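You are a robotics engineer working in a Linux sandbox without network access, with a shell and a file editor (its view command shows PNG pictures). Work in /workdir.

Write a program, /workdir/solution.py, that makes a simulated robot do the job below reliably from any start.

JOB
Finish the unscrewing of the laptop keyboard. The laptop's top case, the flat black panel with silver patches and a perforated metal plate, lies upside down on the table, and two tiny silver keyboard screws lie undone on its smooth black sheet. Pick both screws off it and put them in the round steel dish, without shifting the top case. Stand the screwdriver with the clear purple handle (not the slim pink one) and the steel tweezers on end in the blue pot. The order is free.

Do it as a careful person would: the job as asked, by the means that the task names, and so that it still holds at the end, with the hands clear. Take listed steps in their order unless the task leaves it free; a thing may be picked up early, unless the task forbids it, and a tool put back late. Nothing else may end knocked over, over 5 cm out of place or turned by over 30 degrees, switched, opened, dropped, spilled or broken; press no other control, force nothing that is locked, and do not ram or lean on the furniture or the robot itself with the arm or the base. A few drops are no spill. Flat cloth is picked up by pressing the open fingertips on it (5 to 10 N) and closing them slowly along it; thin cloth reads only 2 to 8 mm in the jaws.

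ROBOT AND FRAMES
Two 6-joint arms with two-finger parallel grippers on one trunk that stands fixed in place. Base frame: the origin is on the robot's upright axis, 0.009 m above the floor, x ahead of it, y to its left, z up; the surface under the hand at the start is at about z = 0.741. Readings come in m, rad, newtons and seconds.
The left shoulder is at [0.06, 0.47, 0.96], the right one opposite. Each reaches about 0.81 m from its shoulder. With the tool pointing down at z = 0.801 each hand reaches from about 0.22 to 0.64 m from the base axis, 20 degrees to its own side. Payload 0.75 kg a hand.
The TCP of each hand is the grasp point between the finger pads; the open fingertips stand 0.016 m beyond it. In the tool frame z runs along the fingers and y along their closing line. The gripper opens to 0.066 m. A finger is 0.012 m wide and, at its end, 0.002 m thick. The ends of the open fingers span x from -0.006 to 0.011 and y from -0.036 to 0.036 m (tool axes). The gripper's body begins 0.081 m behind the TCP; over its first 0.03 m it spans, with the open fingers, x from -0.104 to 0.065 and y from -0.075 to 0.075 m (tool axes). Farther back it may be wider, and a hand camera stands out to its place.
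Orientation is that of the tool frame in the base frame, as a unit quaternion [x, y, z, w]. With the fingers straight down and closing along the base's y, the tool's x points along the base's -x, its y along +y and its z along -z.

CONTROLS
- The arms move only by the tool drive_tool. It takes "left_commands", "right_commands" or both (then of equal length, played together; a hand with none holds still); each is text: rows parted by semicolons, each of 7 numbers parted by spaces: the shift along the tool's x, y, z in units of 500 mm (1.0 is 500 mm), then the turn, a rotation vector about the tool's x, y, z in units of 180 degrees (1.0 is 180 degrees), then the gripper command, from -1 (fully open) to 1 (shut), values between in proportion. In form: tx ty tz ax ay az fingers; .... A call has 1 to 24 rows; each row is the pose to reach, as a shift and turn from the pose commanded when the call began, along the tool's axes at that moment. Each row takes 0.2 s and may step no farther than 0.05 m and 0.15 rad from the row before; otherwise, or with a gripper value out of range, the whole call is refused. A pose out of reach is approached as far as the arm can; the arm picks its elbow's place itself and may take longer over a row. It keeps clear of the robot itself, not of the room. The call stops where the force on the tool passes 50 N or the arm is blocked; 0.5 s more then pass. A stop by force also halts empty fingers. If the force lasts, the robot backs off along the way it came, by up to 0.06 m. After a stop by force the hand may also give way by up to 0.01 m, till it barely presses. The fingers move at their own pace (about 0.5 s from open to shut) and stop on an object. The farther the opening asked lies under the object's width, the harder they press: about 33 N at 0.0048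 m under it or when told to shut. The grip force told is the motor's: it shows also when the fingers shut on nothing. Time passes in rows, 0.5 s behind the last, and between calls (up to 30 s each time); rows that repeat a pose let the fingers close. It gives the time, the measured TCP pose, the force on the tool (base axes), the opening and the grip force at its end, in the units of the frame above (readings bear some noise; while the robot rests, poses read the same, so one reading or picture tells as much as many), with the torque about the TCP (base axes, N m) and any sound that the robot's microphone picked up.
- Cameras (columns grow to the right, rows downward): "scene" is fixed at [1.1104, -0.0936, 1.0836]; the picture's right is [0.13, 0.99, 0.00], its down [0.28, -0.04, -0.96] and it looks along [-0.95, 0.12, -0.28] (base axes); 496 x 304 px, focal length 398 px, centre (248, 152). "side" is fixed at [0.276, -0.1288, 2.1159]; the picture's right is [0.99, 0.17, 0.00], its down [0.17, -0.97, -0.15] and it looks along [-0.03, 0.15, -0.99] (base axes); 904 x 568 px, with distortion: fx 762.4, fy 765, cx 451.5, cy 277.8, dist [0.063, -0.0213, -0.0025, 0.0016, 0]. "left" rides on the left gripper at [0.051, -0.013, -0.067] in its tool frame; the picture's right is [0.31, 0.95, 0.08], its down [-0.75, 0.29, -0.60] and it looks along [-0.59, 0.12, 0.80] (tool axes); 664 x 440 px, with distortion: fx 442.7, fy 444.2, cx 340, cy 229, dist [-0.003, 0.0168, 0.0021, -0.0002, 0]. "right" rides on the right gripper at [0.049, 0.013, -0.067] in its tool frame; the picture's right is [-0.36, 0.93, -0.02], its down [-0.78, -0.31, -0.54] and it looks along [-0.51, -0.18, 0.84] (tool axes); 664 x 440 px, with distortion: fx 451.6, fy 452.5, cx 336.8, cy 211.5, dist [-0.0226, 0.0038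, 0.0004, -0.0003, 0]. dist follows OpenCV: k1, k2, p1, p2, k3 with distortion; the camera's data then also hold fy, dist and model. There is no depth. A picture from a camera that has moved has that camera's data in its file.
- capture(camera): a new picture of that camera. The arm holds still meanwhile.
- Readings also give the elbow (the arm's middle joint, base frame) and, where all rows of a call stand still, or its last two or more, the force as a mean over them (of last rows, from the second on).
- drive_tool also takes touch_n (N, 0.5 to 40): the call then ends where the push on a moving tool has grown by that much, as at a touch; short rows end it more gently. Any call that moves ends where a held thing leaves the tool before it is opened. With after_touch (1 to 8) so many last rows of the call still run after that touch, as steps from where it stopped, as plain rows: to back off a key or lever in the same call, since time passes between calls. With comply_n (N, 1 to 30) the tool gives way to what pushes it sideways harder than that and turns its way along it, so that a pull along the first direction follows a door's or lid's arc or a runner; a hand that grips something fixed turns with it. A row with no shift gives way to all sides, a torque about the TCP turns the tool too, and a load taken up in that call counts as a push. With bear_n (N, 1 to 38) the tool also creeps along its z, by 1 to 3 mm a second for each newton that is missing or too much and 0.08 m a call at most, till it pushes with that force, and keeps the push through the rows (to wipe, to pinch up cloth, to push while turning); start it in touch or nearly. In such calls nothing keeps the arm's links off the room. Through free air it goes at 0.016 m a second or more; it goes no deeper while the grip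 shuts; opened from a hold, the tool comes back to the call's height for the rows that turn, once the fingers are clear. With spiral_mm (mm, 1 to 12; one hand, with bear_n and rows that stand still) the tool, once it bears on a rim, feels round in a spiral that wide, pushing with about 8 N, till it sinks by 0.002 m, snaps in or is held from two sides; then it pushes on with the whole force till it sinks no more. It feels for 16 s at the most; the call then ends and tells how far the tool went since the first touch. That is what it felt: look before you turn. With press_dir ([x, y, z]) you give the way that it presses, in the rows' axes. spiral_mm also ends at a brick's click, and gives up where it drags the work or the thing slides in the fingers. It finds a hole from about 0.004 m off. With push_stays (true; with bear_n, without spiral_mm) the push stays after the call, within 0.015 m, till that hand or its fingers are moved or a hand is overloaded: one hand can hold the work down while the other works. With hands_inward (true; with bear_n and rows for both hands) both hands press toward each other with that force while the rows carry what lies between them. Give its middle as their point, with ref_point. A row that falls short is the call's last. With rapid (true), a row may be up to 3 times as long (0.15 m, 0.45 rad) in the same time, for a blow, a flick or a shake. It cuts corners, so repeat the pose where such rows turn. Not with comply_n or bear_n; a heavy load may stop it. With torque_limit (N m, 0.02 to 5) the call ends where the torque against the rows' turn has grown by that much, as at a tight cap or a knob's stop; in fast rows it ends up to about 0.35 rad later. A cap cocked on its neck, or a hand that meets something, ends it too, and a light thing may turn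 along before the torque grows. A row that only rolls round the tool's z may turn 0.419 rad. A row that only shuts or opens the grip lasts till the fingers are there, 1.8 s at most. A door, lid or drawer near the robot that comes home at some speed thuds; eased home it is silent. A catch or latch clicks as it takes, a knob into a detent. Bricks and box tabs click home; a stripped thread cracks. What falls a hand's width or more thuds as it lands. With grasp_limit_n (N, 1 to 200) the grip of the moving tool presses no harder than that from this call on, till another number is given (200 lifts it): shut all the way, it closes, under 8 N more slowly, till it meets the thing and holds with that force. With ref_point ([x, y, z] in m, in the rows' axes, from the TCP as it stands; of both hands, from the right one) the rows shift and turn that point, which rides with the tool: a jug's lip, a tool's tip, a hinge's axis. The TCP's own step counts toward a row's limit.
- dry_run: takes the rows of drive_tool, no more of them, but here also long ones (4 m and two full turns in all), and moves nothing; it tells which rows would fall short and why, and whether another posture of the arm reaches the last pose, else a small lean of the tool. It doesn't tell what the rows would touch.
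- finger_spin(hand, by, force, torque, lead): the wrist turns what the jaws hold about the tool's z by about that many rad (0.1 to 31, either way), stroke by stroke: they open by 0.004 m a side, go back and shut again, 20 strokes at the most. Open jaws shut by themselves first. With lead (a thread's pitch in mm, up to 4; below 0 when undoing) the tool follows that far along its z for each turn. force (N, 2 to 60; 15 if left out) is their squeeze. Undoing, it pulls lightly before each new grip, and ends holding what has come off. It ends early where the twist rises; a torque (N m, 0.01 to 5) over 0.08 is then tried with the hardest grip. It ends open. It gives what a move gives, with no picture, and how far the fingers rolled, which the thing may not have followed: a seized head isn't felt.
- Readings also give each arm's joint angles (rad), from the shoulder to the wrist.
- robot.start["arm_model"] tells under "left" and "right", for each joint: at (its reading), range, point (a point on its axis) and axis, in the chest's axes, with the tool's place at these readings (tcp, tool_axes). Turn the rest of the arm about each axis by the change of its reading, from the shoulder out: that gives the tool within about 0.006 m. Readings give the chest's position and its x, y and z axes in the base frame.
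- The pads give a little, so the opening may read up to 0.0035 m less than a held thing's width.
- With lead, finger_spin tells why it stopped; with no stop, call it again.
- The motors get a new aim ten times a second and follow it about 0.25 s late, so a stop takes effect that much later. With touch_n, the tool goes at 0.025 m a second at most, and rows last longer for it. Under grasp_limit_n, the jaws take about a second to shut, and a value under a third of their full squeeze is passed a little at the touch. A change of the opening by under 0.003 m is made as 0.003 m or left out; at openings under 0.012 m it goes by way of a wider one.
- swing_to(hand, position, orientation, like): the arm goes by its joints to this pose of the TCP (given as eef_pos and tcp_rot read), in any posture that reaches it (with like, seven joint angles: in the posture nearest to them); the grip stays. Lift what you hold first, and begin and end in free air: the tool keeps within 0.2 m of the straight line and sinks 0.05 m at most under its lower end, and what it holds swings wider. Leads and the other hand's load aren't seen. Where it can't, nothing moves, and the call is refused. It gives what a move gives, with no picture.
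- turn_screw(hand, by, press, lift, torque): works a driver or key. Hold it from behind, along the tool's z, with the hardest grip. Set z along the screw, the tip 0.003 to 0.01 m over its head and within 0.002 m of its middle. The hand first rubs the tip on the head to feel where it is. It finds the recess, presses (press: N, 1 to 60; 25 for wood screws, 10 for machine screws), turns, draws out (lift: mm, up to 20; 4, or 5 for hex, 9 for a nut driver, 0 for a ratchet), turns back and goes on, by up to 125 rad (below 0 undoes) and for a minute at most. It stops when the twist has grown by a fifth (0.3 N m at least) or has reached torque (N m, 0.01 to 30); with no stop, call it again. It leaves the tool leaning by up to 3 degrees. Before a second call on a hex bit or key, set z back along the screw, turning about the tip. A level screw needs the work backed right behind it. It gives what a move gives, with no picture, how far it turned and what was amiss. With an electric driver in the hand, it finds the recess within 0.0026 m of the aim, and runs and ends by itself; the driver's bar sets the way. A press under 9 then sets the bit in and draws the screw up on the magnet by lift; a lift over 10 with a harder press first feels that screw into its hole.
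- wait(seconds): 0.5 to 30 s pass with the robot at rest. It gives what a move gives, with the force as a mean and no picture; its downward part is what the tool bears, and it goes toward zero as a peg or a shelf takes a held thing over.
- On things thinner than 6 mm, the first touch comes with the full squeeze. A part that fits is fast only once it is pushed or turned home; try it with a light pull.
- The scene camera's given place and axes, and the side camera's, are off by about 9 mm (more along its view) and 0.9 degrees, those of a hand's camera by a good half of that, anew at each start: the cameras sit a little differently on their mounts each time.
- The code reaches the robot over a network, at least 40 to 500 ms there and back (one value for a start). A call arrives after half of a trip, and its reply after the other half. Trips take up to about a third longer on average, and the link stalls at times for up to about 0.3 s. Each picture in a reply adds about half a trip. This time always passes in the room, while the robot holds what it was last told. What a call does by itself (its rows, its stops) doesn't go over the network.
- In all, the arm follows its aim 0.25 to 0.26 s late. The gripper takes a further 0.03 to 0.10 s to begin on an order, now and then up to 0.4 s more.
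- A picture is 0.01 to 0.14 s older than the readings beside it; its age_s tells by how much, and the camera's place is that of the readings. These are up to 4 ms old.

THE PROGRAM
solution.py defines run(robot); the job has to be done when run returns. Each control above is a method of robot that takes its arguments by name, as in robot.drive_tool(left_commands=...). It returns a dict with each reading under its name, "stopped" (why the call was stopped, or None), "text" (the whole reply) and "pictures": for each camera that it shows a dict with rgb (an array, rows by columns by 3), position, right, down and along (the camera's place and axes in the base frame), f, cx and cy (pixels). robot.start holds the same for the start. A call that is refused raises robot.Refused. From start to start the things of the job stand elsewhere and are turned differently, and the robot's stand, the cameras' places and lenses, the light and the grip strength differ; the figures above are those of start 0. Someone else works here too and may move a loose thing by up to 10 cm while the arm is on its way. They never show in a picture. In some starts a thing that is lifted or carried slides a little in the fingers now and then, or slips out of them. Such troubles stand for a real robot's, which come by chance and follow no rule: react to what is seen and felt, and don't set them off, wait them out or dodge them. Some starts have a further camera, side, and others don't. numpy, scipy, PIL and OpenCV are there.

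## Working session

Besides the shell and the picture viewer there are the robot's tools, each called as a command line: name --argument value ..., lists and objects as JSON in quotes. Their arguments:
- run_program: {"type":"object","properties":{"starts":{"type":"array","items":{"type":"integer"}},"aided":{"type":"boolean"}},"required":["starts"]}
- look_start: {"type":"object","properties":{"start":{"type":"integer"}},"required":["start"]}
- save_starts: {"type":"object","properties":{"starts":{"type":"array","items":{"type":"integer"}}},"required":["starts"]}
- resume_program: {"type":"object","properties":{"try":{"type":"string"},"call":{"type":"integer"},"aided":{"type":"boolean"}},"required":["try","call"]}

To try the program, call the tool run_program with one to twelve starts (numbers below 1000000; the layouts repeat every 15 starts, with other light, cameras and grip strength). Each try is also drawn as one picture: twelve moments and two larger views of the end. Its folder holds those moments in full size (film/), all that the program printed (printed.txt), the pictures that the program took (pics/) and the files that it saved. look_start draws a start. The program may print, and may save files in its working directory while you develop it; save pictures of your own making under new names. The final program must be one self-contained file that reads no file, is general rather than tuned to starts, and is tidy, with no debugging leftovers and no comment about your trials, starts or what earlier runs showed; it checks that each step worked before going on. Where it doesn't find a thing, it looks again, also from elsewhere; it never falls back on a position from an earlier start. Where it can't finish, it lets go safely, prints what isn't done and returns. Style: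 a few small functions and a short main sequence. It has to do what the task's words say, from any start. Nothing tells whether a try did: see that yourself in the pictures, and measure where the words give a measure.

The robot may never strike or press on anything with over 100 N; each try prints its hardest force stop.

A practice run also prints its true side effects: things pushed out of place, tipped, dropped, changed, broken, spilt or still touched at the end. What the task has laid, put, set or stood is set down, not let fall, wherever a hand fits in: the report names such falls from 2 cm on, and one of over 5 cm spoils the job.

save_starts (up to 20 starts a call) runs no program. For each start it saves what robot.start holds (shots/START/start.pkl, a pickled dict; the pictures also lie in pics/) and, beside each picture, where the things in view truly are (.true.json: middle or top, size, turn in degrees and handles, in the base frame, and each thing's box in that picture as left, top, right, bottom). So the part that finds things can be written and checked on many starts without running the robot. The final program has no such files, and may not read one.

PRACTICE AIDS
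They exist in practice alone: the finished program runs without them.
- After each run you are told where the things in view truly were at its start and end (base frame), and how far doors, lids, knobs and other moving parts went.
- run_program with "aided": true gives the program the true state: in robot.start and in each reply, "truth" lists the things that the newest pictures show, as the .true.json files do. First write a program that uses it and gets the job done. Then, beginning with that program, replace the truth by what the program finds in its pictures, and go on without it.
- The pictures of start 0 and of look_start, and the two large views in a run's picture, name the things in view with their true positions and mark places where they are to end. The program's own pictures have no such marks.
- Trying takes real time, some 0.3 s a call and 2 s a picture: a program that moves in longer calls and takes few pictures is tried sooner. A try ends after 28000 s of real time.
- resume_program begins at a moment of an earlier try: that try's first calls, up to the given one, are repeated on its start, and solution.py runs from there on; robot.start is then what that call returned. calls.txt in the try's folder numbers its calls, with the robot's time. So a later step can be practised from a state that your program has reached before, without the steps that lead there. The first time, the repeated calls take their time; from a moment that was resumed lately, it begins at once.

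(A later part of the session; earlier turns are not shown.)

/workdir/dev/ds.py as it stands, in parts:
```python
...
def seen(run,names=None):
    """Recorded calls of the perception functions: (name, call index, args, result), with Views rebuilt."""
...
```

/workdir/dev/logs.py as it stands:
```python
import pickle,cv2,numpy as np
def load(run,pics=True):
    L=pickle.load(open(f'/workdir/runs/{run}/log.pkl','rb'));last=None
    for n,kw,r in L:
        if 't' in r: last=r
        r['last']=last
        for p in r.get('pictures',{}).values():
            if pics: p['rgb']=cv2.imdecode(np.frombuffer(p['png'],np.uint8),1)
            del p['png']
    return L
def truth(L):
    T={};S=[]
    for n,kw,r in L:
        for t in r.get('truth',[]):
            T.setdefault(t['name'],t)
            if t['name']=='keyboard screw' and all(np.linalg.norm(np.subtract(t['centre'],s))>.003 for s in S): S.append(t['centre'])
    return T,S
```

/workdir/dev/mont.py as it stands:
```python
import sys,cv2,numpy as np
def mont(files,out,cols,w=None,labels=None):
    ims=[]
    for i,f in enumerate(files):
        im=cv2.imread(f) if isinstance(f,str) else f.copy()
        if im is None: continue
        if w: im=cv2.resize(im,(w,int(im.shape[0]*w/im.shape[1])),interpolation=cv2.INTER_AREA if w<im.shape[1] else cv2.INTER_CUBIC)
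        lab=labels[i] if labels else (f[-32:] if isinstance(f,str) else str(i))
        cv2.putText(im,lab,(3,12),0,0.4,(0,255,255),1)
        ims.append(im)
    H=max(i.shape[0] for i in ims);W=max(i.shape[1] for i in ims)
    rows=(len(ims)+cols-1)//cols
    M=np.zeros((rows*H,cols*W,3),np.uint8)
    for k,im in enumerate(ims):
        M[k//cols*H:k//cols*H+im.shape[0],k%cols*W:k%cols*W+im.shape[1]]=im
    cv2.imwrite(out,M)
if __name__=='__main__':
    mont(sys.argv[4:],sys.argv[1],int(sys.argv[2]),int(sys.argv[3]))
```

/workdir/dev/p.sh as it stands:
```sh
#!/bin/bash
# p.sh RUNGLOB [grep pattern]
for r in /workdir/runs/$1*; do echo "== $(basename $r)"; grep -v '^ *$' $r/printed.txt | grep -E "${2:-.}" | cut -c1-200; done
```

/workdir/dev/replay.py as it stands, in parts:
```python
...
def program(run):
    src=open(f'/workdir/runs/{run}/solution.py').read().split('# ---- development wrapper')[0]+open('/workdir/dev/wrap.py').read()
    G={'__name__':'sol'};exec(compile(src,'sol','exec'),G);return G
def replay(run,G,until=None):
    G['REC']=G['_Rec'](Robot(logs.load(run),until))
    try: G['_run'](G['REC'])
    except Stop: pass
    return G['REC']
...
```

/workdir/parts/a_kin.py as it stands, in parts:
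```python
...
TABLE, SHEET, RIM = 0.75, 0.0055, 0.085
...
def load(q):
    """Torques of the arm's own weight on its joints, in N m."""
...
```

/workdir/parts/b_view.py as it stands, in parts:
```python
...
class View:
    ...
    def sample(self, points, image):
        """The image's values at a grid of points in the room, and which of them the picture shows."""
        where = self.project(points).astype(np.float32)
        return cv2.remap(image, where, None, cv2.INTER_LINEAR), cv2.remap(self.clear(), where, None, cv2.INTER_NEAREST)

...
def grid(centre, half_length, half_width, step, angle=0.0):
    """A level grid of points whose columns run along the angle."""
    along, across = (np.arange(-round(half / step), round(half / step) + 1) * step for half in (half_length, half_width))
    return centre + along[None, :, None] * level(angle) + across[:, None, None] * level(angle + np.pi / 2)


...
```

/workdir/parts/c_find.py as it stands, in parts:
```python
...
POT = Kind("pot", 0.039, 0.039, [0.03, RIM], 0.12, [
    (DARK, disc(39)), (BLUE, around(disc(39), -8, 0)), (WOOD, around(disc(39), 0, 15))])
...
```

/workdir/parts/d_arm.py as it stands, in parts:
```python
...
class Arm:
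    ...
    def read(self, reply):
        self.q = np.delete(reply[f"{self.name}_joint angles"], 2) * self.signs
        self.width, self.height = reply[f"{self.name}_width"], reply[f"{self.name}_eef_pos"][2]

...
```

```bash
cd /workdir; dev/p.sh 013 'END|: |Done|done|real|STOP|Error' | cut -c1-130
```

```text
== 013_start60
218/134 END <298 111 746.0 t61>
316/195 END <295 82 746.0 t61>
402/243 END <490 107 798 y-126.0 t118 z[0.747, 0.848]> <480 105 784 y-110.0 t0 z[0.741, 0.826]>
503/299 END <482 97 799 y132.0 t76 z[0.74, 0.857]> <480 105 784 y-110.0 t0 z[0.741, 0.826]>
Done.
509/301 real time 598.6 cpu 45.6
== 013_start61
207/149 END <271 93 753.0 t61>
293/217 END <271 91 753.0 t61> <274 67 753.0 t0>
365/262 END <469 83 801 y-135.0 t91 z[0.749, 0.852]> <465 79 790 y78.0 t0 z[0.747, 0.832]>
screwdriver into the pot: it found no way there; nothing moved
screwdriver into the pot: it found no way there; nothing moved
screwdriver into the pot: it found no way there; nothing moved
screwdriver into the pot: it found no way there; nothing moved
screwdriver into the pot: it found no way there; nothing moved
screwdriver into the pot: it found no way there; nothing moved
screwdriver into the pot: it found no way there; nothing moved
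1206/874 END <466 68 805 y140.0 t77 z[0.746, 0.864]> <465 79 790 y78.0 t0 z[0.747, 0.832]>
Done.
1211/876 real time 1285.8 cpu 146.0
== 013_start62
174/134 END <364 45 749.0 t59>
253/200 END <363 41 749.0 t59> <362 14 749.0 t61>
337/261 END <444 185 808 y-122.0 t77 z[0.747, 0.87]> <428 160 786 y129.0 t0 z[0.744, 0.829]>
418/319 END <429 150 801 y126.0 t119 z[0.742, 0.861]> <429 160 786 y129.0 t0 z[0.744, 0.829]>
Done.
422/321 real time 514.8 cpu 48.4
== 013_start63
162/121 END <266 -874 765.0 t59>
245/187 END <264 -875 765.0 t59> <241 -884 765.0 t0>
321/237 END <431 -914 813 y126.0 t93 z[0.762, 0.865]> <426 -911 802 y160.0 t0 z[0.76, 0.845]>
395/287 END <427 -919 817 y127.0 t128 z[0.759, 0.875]> <426 -911 802 y160.0 t0 z[0.76, 0.845]>
Done.
400/289 real time 508.3 cpu 40.2
== 013_start64
205/155 END <264 -81 762.0 t0> <268 78 760.0 t0>
286/220 END <270 53 760.0 t0> <268 78 760.0 t0>
364/273 END <468 206 809 y60.0 t53 z[0.758, 0.859]> <480 212 797 y-105.0 t0 z[0.755, 0.84]>
452/332 END <477 196 812 y161.0 t55 z[0.753, 0.871]> <471 202 797 y-103.0 t0 z[0.755, 0.84]>
Done.
456/334 real time 583.6 cpu 52.2
== 013_start65
164/143 END <278 -30 752.0 t0> <269 155 750.0 t0>
226/196 END <269 150 750.0 t0>
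290/240 END <470 141 798 y-123.0 t91 z[0.746, 0.85]> <466 137 787 y172.0 t0 z[0.745, 0.83]>
screwdriver into the pot: the fingers are empty
408/332 END <471 130 802 y148.0 t72 z[0.743, 0.861]> <466 137 787 y172.0 t0 z[0.745, 0.83]>
Done.
413/334 real time 515.7 cpu 55.2
== 013_start66
128/107 END <476 -588 764.0 t0>
202/174 END <459 -604 764.0 t0> <476 -589 764.0 t0>
265/222 END <514 -773 811 y147.0 t92 z[0.76, 0.863]> <511 -768 801 y94.0 t0 z[0.758, 0.843]>
340/275 END <513 -768 820 y147.0 t80 z[0.758, 0.881]> <511 -768 801 y94.0 t0 z[0.758, 0.843]>
Done.
344/277 real time 456.1 cpu 37.9
== 013_start67
152/130 END <263 164 747.0 t59>
232/204 END <266 139 747.0 t61> <264 159 747.0 t61>
298/256 END <453 167 797 y59.0 t111 z[0.746, 0.848]> <453 174 784 y-37.0 t0 z[0.741, 0.827]>
369/311 END <455 179 799 y-113.0 t53 z[0.74, 0.857]> <452 172 784 y-36.0 t0 z[0.741, 0.827]>
Done.
373/313 real time 456.7 cpu 46.2
```

```bash
cd /workdir && dev/p.sh 013_start61 | awk '/^365/{f=1} f' | head -32 | cut -c1-150; dev/p.sh 013_start65 | awk '/^290/{f=1} f' | cut -c1-150; dev/p.sh 013 'down 0 |before rel' | cut -c1-170
```

```text
365/262 locate pot [468.7  79.5 746.3] 0.0 0.82 <465 79 790 y78.0 t0 z[0.747, 0.832]>
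365/262 END <469 83 801 y-135.0 t91 z[0.749, 0.852]> <465 79 790 y78.0 t0 z[0.747, 0.832]>
365/262 plan 0.39 left 0.11 [5. 0.] 1.0
376/267 locate pot [469.7  78.5 747.2] 0.0 0.7 <465 79 790 y78.0 t0 z[0.747, 0.832]>
382/272 locate screwdriver [417.1 323.8 747.2] 342.0 0.61 <416 321 752 y-19.0 t2 z[0.743, 0.761]>
382/272 plan 0.39 left 0.11 [5. 0.] 1.0
402/282 line_up 5 [0.67 0.15 0.07]
402/283 again 0.95 [-2.67 -0.31  0.  ] 0.5 <416 321 752 y-19.0 t2 z[0.743, 0.761]>
418/299 touch [ 0.  -2.  -0.8 -1.4 -0.7 -0.1 -2.  -1.1 -2.5 -1.2 -0.3 -0.9 -1.5 -0.3  0.  -0.1] 11.05
419/300 eased 0.0
419/300 at [-0.56 -0.35 -1.65]
422/301 width 9.6
REFUSED swing_to it found no way there; nothing moved
REFUSED swing_to it found no way there; nothing moved
REFUSED swing_to it found no way there; nothing moved
screwdriver into the pot: it found no way there; nothing moved
440/314 line_up 6 [ 0.22 -0.19  0.05]
444/318 line_up 3 [ 0.29 -0.2   0.04]
457/331 touch [-1.  -1.6 -0.8 -0.8 -0.5 -1.9 -0.8 -1.1 -1.7 -0.5 -0.5 -0.1 -0.1] 10.86
458/332 eased 0.0
462/334 plan 0.39 left 0.11 [5. 0.] 1.0
472/340 locate pot [469.2  80.  747.8] 0.0 0.69 <465 79 790 y78.0 t0 z[0.747, 0.832]>
477/343 locate screwdriver [417.1 323.3 747.8] 342.0 0.49 <416 322 752 y-18.0 t2 z[0.743, 0.761]>
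477/343 plan 0.39 left 0.11 [5. 0.] 1.0
490/349 line_up 2 [-0.51  0.34 -0.09]
490/350 again 1.09 [-3.34  0.03  0.  ] 0.0 <416 322 752 y-18.0 t2 z[0.743, 0.761]>
508/368 touch [-0.2 -0.4 -2.7 -0.2 -0.6 -1.5 -1.2 -1.3 -1.1 -1.  -1.2 -1.7 -1.  -0.2 -1.1  0.  -0.1  0. ] 16.72
509/369 eased 0.0
509/369 at [-0.6  -1.25 -0.83]
512/370 width 9.6
REFUSED swing_to it found no way there; nothing moved
REFUSED swing_to it found no way there; nothing moved
290/240 locate pot [464.3 140.3 744.7] 0.0 0.68 <466 137 787 y172.0 t0 z[0.745, 0.83]>
290/240 END <470 141 798 y-123.0 t91 z[0.746, 0.85]> <466 137 787 y172.0 t0 z[0.745, 0.83]>
290/240 plan 1.04 left 0.11 [-5.  0.] 1.0
299/246 locate pot [464.3 140.3 745.5] 0.0 0.73 <466 137 787 y172.0 t0 z[0.745, 0.83]>
304/250 locate screwdriver [283.6 362.4 745.4] 60.0 0.43 <287 361 750 y59.0 t2 z[0.741, 0.759]>
304/250 plan 1.0 left 0.11 [-5.  0.] 1.0
318/258 line_up 2 [-0.85  0.03 -0.03]
318/259 again 0.67 [-0.98  0.65  0.  ] -1.0 <287 361 750 y59.0 t2 z[0.741, 0.759]>
325/267 touch [-0.9 -0.4 -0.8 -0.8 -1.1 -0.4 -0.2 -0.1] 6.76
326/268 eased 0.4
326/268 at [  0.33   9.06 -10.95]
328/269 width 0.0
screwdriver into the pot: the fingers are empty
332/271 plan 1.0 left 0.11 [-5.  0.] 1.0
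339/275 locate pot [464.3 141.3 746. ] 0.0 0.83 <466 137 787 y172.0 t0 z[0.745, 0.83]>
343/278 locate screwdriver [295.2 355.6 746. ] 61.0 0.46 <299 354 750 y60.0 t30 z[0.738, 0.761]>
343/278 plan 0.97 left 0.11 [-5.  0.] 1.0
358/287 line_up 3 [ 0.1  -0.36  0.01]
358/288 again 0.9 [-4.25  0.06  0.  ] 0.0 <299 354 750 y60.0 t30 z[0.738, 0.761]>
374/308 touch [ 0.  -1.2 -1.1 -0.8 -1.2 -1.1 -0.2 -1.4 -0.7 -1.2 -1.  -0.5 -1.2 -1.  -0.4 -0.9 -0.9 -0.4 -0.1  0. ] 9.48
375/309 eased 0.3
375/309 at [ 0.35 -0.56 -0.71]
377/310 width 9.7
REFUSED swing_to it found no way there; nothing moved
389/318 down 0.1 [-0.98  0.   -0.21] [ 0.65  0.61 -0.42] 9.7
389/319 disturbed pot 2 1002 1321 <466 137 787 y172.0 t0 z[0.745, 0.83]>
392/320 down 0.06 [-0.98  0.   -0.21] [ 0.49 -0.56  1.  ] 9.7
392/321 disturbed pot 0 1000 1321 <466 137 787 y172.0 t0 z[0.745, 0.83]>
395/322 down 0 [-0.98  0.   -0.21] [1.08 0.41 2.18] 9.7
395/323 disturbed pot 0 1000 1321 <466 137 787 y172.0 t0 z[0.745, 0.83]>
395/323 before release <473 139 799 y-129.0 t95 z[0.747, 0.851]> <472 133 814 y137.0 t76 z[0.746, 0.881]>
408/332 locate pot [464.3 141.3 746.6] 0.0 0.71 <466 137 787 y172.0 t0 z[0.745, 0.83]>
408/332 END <471 130 802 y148.0 t72 z[0.743, 0.861]> <466 137 787 y172.0 t0 z[0.745, 0.83]>
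Done.
413/334 real time 515.7 cpu 55.2
== 013_start60
388/236 down 0 [-0.8  0.  -0.6] [ 0.32 -0.61  0.66] 7.8
388/237 before release <487 113 806 y-126.0 t73 z[0.746, 0.866]> <244 242 746 y-50.0 t2 z[0.737, 0.755]>
488/291 down 0 [-0.98  0.02 -0.21] [0.14 0.24 1.85] 9.2
488/292 before release <492 105 796 y-119.0 t102 z[0.744, 0.849]> <491 93 813 y134.0 t76 z[0.746, 0.88]>
== 013_start61
353/255 down 0 [-0.8  0.  -0.6] [ 1.95 -0.4   4.21] 7.8
353/256 before release <474 88 815 y-129.0 t74 z[0.754, 0.875]> <416 321 752 y-19.0 t2 z[0.743, 0.761]>
1191/865 down 0 [-0.96  0.   -0.28] [1.09 1.49 0.4 ] 9.6
1191/866 before release <474 75 801 y-148.0 t83 z[0.749, 0.853]> <470 77 818 y139.0 t80 z[0.75, 0.885]>
== 013_start62
324/254 down 0 [-0.85  0.   -0.52] [0.16 0.65 5.28] 7.5
324/255 before release <437 174 810 y-106.0 t89 z[0.748, 0.873]> <387 295 749 y56.0 t2 z[0.74, 0.758]>
404/310 down 0 [-0.98  0.   -0.21] [0.46 0.14 1.38] 9.5
404/311 before release <444 185 808 y-122.0 t77 z[0.747, 0.87]> <433 156 813 y138.0 t75 z[0.746, 0.88]>
== 013_start63
306/228 down 0 [-0.96  0.   -0.28] [ 0.78 -0.29  0.37] 7.5
306/229 before release <430 -917 827 y129.0 t79 z[0.766, 0.889]> <393 -708 765 y106.0 t2 z[0.756, 0.774]>
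380/278 down 0 [-0.98  0.   -0.21] [1.57 0.74 1.39] 9.6
380/279 before release <432 -914 813 y127.0 t92 z[0.762, 0.865]> <431 -915 829 y130.0 t75 z[0.762, 0.896]>
== 013_start64
352/265 down 0 [-1.    0.   -0.06] [ 1.   -0.88  0.37] 7.7
352/266 before release <479 206 823 y61.0 t104 z[0.762, 0.884]> <374 363 760 y61.0 t2 z[0.751, 0.769]>
435/323 down 0 [-0.96  0.   -0.28] [-0.09 -0.5   1.51] 9.8
435/324 before release <459 196 809 y63.0 t53 z[0.758, 0.859]> <482 210 825 y150.0 t81 z[0.758, 0.893]>
== 013_start65
278/233 down 0 [-0.85  0.   -0.52] [ 0.67 -0.95  0.37] 7.4
278/234 before release <472 142 810 y-125.0 t79 z[0.749, 0.872]> <287 361 750 y59.0 t2 z[0.741, 0.759]>
395/322 down 0 [-0.98  0.   -0.21] [1.08 0.41 2.18] 9.7
395/323 before release <473 139 799 y-129.0 t95 z[0.747, 0.851]> <472 133 814 y137.0 t76 z[0.746, 0.881]>
== 013_start66
253/214 down 0 [-0.96  0.   -0.3 ] [ 1.21 -0.6   2.42] 7.7
253/215 before release <519 -774 826 y144.0 t73 z[0.766, 0.887]> <726 -580 763 y-21.0 t2 z[0.754, 0.772]>
326/267 down 0 [-0.93  0.   -0.37] [ 1.02 -0.84  1.84] 9.6
326/268 before release <514 -773 811 y146.0 t91 z[0.76, 0.863]> <514 -770 831 y145.0 t81 z[0.764, 0.899]>
== 013_start67
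286/248 down 0 [-0.99  0.   -0.15] [-0.5  -0.5   1.74] 7.7
286/249 before release <449 169 808 y62.0 t101 z[0.747, 0.869]> <321 322 747 y-30.0 t2 z[0.738, 0.756]>
359/304 down 0 [ 0.93  0.   -0.38] [ 1.44 -1.78  0.03] 9.7
359/305 before release <453 165 795 y71.0 t90 z[0.743, 0.847]> <456 179 810 y-117.0 t73 z[0.744, 0.877]>
```

```bash
cd /workdir/dev && cat > t8.py <<'EOF'
from replay import *
import numpy as np
run=sys.argv[1];G=program(run);G['trace']=lambda *a:None
A=G['Arm'];sw=A.swing
def swing(self,q,splits=2):
    n=len(G['REC'].log);q0=self.q
    if splits<2 or True: print(n,splits,self.name,np.round(q0,2),np.round(q,2))
    return sw(self,q,splits)
A.swing=swing
replay(run,G,int(sys.argv[2]))
EOF
export OMP_NUM_THREADS=1; python t8.py 013_start61 310 | grep -B1 -A1 REFUSED & python t8.py 013_start65 330 > ../v/o.txt; wait; grep -B1 -A2 REFUSED ../v/o.txt; grep -c REFUSED ../runs/013*/printed.txt
cat > t9.py <<'EOF'
from ds import *
import re
ims=[];ims2=[]
for d in sorted(glob.glob('/workdir/runs/%s*'%sys.argv[1])):
    run=d.split('/')[-1];L,S=seen(run,['find'])
    ends=[int(m) for m in re.findall(r'/(\d+) END',open(d+'/printed.txt').read())]
    for n,i,a,r in S:
        if i in ends:
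            k=a[0];v=a[1][0]
            (ims if k is POT else ims2).append(v.sample(grid(r[0]+Z*(RIM if k is POT else .004),*[.1 if k is POT else .05]*2,.001 if k is POT else .0005),v.rgb)[0][::-1,:,::-1])
mont(ims+ims2,'/workdir/v/m.png',8)
EOF
python t9.py 013
```

```text
247 2 right [ 0.58  0.74  1.27 -0.19  0.71 -2.73] [ 0.92  0.64  0.98  0.04  0.54 -0.11]
REFUSED swing_to replayed
247 1 right [ 0.58  0.74  1.27 -0.19  0.71 -2.73] [ 0.75  0.69  1.13 -0.07  0.63 -1.42]
--
304 2 left [-0.43 -0.    2.21  0.06  0.48  2.95] [-0.82 -0.12  1.96 -0.2  -0.41  0.11]
REFUSED swing_to replayed
304 1 left [-0.43 -0.    2.21  0.06  0.48  2.95] [-0.62 -0.06  2.09 -0.07  0.04  1.53]
REFUSED swing_to replayed
304 0 left [-0.43 -0.    2.21  0.06  0.48  2.95] [-0.53 -0.03  2.15 -0.01  0.26  2.24]
305 0 left [-0.52 -0.02  2.15  0.01  0.26  2.22] [-0.62 -0.06  2.09 -0.07  0.04  1.53]
REFUSED swing_to replayed
screwdriver into the pot: replayed
225 2 right [ 0.86  0.88  1.02 -0.19  0.84 -2.65] [ 0.98  0.79  0.77 -0.06  0.51  0.04]
REFUSED swing_to replayed
225 1 right [ 0.86  0.88  1.02 -0.19  0.84 -2.65] [ 0.92  0.83  0.89 -0.13  0.67 -1.31]
226 1 right [ 0.92  0.86  0.89 -0.12  0.68 -1.32] [ 0.98  0.79  0.77 -0.06  0.51  0.04]
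--
313 2 left [-0.55  0.05  2.45 -0.24  0.41  1.66] [-0.61  0.1   2.31 -0.11 -0.12  0.78]
REFUSED swing_to replayed
313 1 left [-0.55  0.05  2.45 -0.24  0.41  1.66] [-0.58  0.08  2.38 -0.18  0.15  1.22]
314 1 left [-0.58  0.06  2.39 -0.18  0.15  1.23] [-0.61  0.1   2.31 -0.11 -0.12  0.78]
../runs/013_start60/printed.txt:5
../runs/013_start61/printed.txt:25
../runs/013_start62/printed.txt:3
../runs/013_start63/printed.txt:1
../runs/013_start64/printed.txt:4
../runs/013_start65/printed.txt:2
../runs/013_start66/printed.txt:2
../runs/013_start67/printed.txt:1
```

View /workdir/v/m.png

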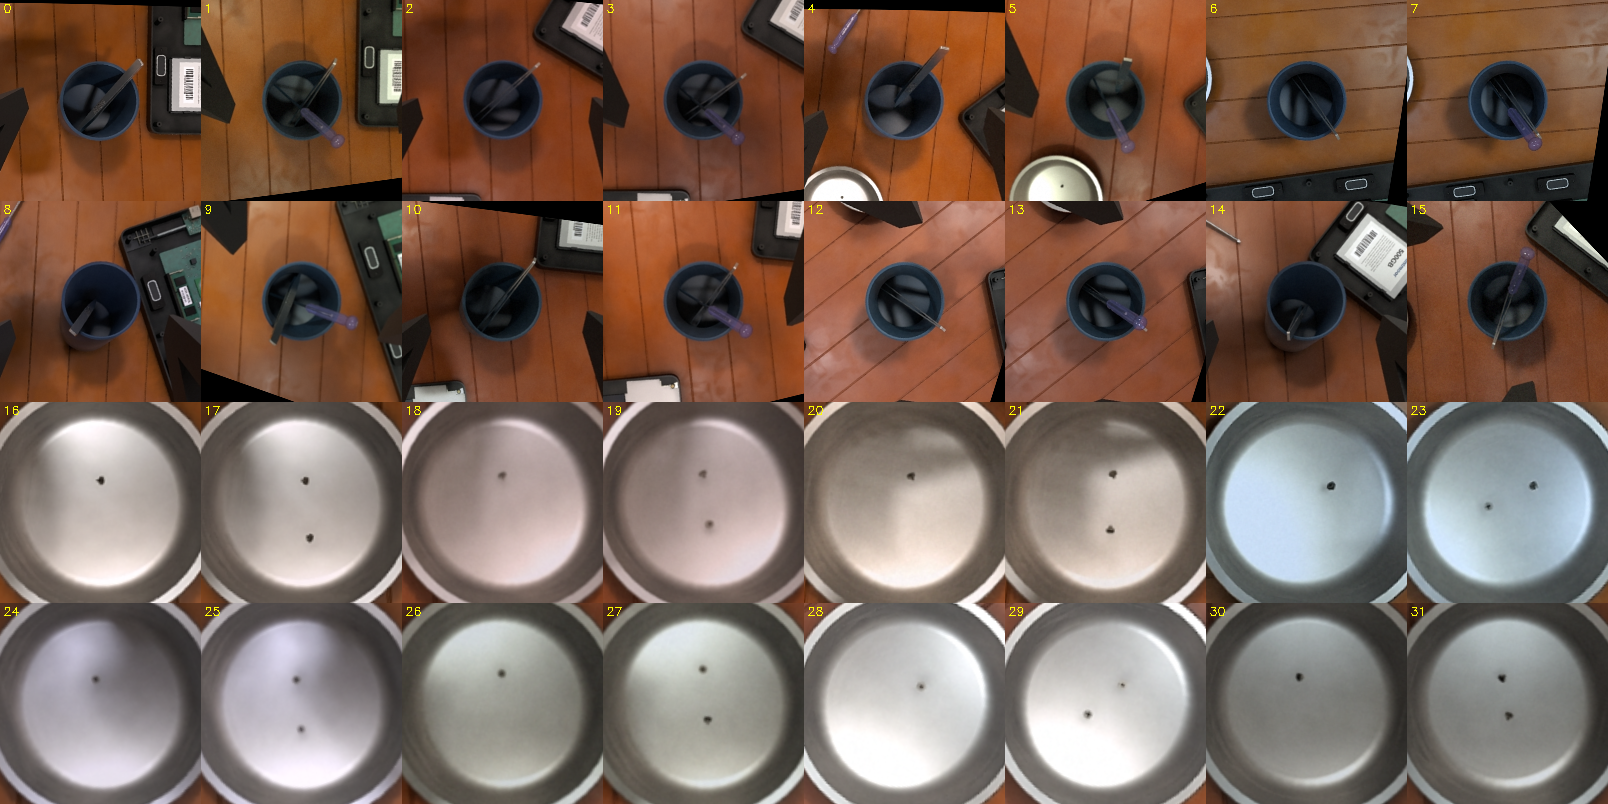

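```bash
cd /workdir/dev && sed -i 's/print(n,splits,self.name,/print(n,splits,self.name,self.held and round(self.held.hanging,2),/' t8.py; export OMP_NUM_THREADS=1; (for s in 60 62 63; do python t8.py 013_start$s 999 | grep -B1 REFUSED | grep '\['; done) > ../v/o1.txt & (for s in 64 66 67; do python t8.py 013_start$s 999 | grep -B1 REFUSED | grep '\['; done) > ../v/o2.txt; wait; cat ../v/o1.txt ../v/o2.txt; cd ..; python - <<'EOF'
import json
J=json.load(open('start0/pics/000_scene.json'));print(list(J))
import glob
for f in glob.glob('start0/pics/*true*')[:1]+glob.glob('shots/0/pics/*scene.true.json'):
    J=json.load(open(f));print([t for t in (J if isinstance(J,list) else J['things']) if 'goal' in str(t)])
EOF
dev/p.sh 013 'disturbed' | awk '$2=="disturbed"{r=$4/($5+.001); if(r>m[$3])m[$3]=r; if(!($3 in n)||$5<n[$3])n[$3]=$5} END{for(k in m)print k,m[k],n[k]}'; dev/p.sh 013 'again' | cut -c1-50 | awk '{print $3}' | sort -n | head -14 | tr '\n' ' '; dev/p.sh 013 'hover|picked' | cut -c1-70 | paste - - - - - | sed 's/array//g;s/picked//g;s/hover//g' | cut -c1-260
```

```text
228 2 right 0.11 [ 0.74  0.56  1.65 -0.47  0.6  -1.95] [ 0.94  0.78  0.75  0.02  0.61 -0.01]
279 2 left 0.11 [-0.85 -0.02  2.41 -0.12  0.54 -2.96] [-0.79  0.11  2.21 -0.06 -0.01 -1.45]
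280 1 left 0.11 [-0.83  0.03  2.32 -0.08  0.27 -2.22] [-0.79  0.11  2.21 -0.06 -0.01 -1.45]
282 2 left 0.11 [-0.79  0.1   2.22  0.05 -0.   -1.57] [-0.73  0.26  2.   -0.   -0.56  0.07]
282 1 left 0.11 [-0.79  0.1   2.22  0.05 -0.   -1.57] [-0.76  0.18  2.11  0.03 -0.28 -0.75]
246 2 right 0.11 [ 0.94  0.96  0.87 -0.36  1.08 -1.98] [ 1.04  0.78  0.79 -0.    0.5  -0.02]
300 2 left 0.11 [-0.56  0.18  2.02 -0.14  0.66  1.78] [-0.63  0.12  2.15 -0.07  0.01  0.93]
302 2 left 0.11 [-0.63  0.13  2.14 -0.09  0.02  0.96] [-0.7   0.08  2.29  0.01 -0.65  0.06]
220 2 right 0.11 [-1.13  0.29  1.51  0.01  0.38  1.23] [-0.86  0.13  1.92  0.   -0.32  0.01]
256 2 right 0.11 [ 0.71  0.55  1.58 -0.16  0.59 -2.8 ] [ 1.03  0.58  0.93 -0.22 -0.28  0.2 ]
257 1 right 0.11 [ 0.87  0.59  1.26 -0.2   0.16 -1.29] [ 1.03  0.58  0.93 -0.22 -0.28  0.2 ]
313 2 left 0.11 [-0.53  0.13  2.18  0.18  0.61  1.41] [-0.55  0.03  2.2   0.04  0.08  0.75]
315 2 left 0.11 [-0.55  0.05  2.2   0.04  0.08  0.76] [-0.58 -0.05  2.23 -0.11 -0.45  0.09]
206 2 right 0.11 [-0.76  0.43  1.62  0.05  0.36 -1.13] [-0.58  0.14  2.02  0.09 -0.37 -0.06]
259 2 right 0.11 [-0.36  0.37  1.31  0.04  0.48 -1.49] [-0.58 -0.11  2.02  0.13 -0.26 -0.09]
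240 2 right 0.11 [ 0.87  0.84  0.98 -0.    0.35  1.29] [ 1.04  0.63  1.23 -0.19 -0.31  0.16]
['position', 'right', 'down', 'along', 'f', 'cx', 'cy', 'age_s']
[]
dish 0.104706 750
pot 0.0109235 380
        0.64 0.67 0.69 0.79 0.8 0.8 == 013_start60	150/87  [([-1.1854, -0.6383, -0.    ])]	174/105  <343 -201 745 y-84.0 t0 z[0.741, 0.749]>	251/152  [([-1.3772, -1.1634, -0.    ])]	277/171  <343 -201 745 y-84.0 t0 z[0.741, 0.749]>
== 013_start61	153/103  [([-0.25,  0.25, -0.  ])]	174/122  <349 -189 751 y-90.0 t0 z[0.747, 0.756]>	234/167  [([-1.  ,  0.25, -0.  ])]	255/186  <349 -190 751 y-90.0 t0 z[0.747, 0.756]>
== 013_start62	123/89  [([-0.2235,  0.5124, -0.    ])]	142/108  <336 -218 748 y-93.0 t0 z[0.744, 0.752]>	198/150  [([-0.2889, -0.7359, -0.    ])]	218/171  <336 -218 748 y-93.0 t0 z[0.744, 0.752]>
== 013_start63	99/67  [([ 0.0566, -0.4968, -0.    ])]	122/89  <9 -809 764 y-174.0 t0 z[0.76, 0.768]>	186/136  [([-1.0785,  0.632 , -0.    ])]	209/158  <9 -810 764 y-174.0 t0 z[0.76, 0.768]>
== 013_start64	144/101  [([-0.7565,  0.7434, -0.    ])]	165/121  <324 -166 759 y-89.0 t0 z[0.755, 0.763]>	228/169  [([-0.75, -0.  , -0.  ])]	248/188  <324 -166 759 y-89.0 t0 z[0.755, 0.763]>
== 013_start65	112/88  [([-1.2922,  0.3779, -0.    ])]	128/106  <350 -116 749 y-85.0 t0 z[0.745, 0.753]>	187/158  [([-0.7465, -0.0719, -0.    ])]	202/175  <350 -116 749 y-85.0 t0 z[0.745, 0.753]>
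== 013_start66	80/61  [([-1.1535, -0.5426, -0.    ])]	98/81  <207 -842 762 y-144.0 t0 z[0.758, 0.767]>	151/123  [([-0.4542, -0.6471, -0.    ])]	169/143  <207 -842 762 y-144.0 t0 z[0.758, 0.767]>
== 013_start67	103/80  [([-1.781,  0.673, -0.   ])]	122/102  <343 -127 746 y-87.0 t0 z[0.741, 0.75]>	181/153  [([-0.999 , -0.0436, -0.    ])]	203/178  <343 -127 746 y-87.0 t0 z[0.741, 0.75]>
```

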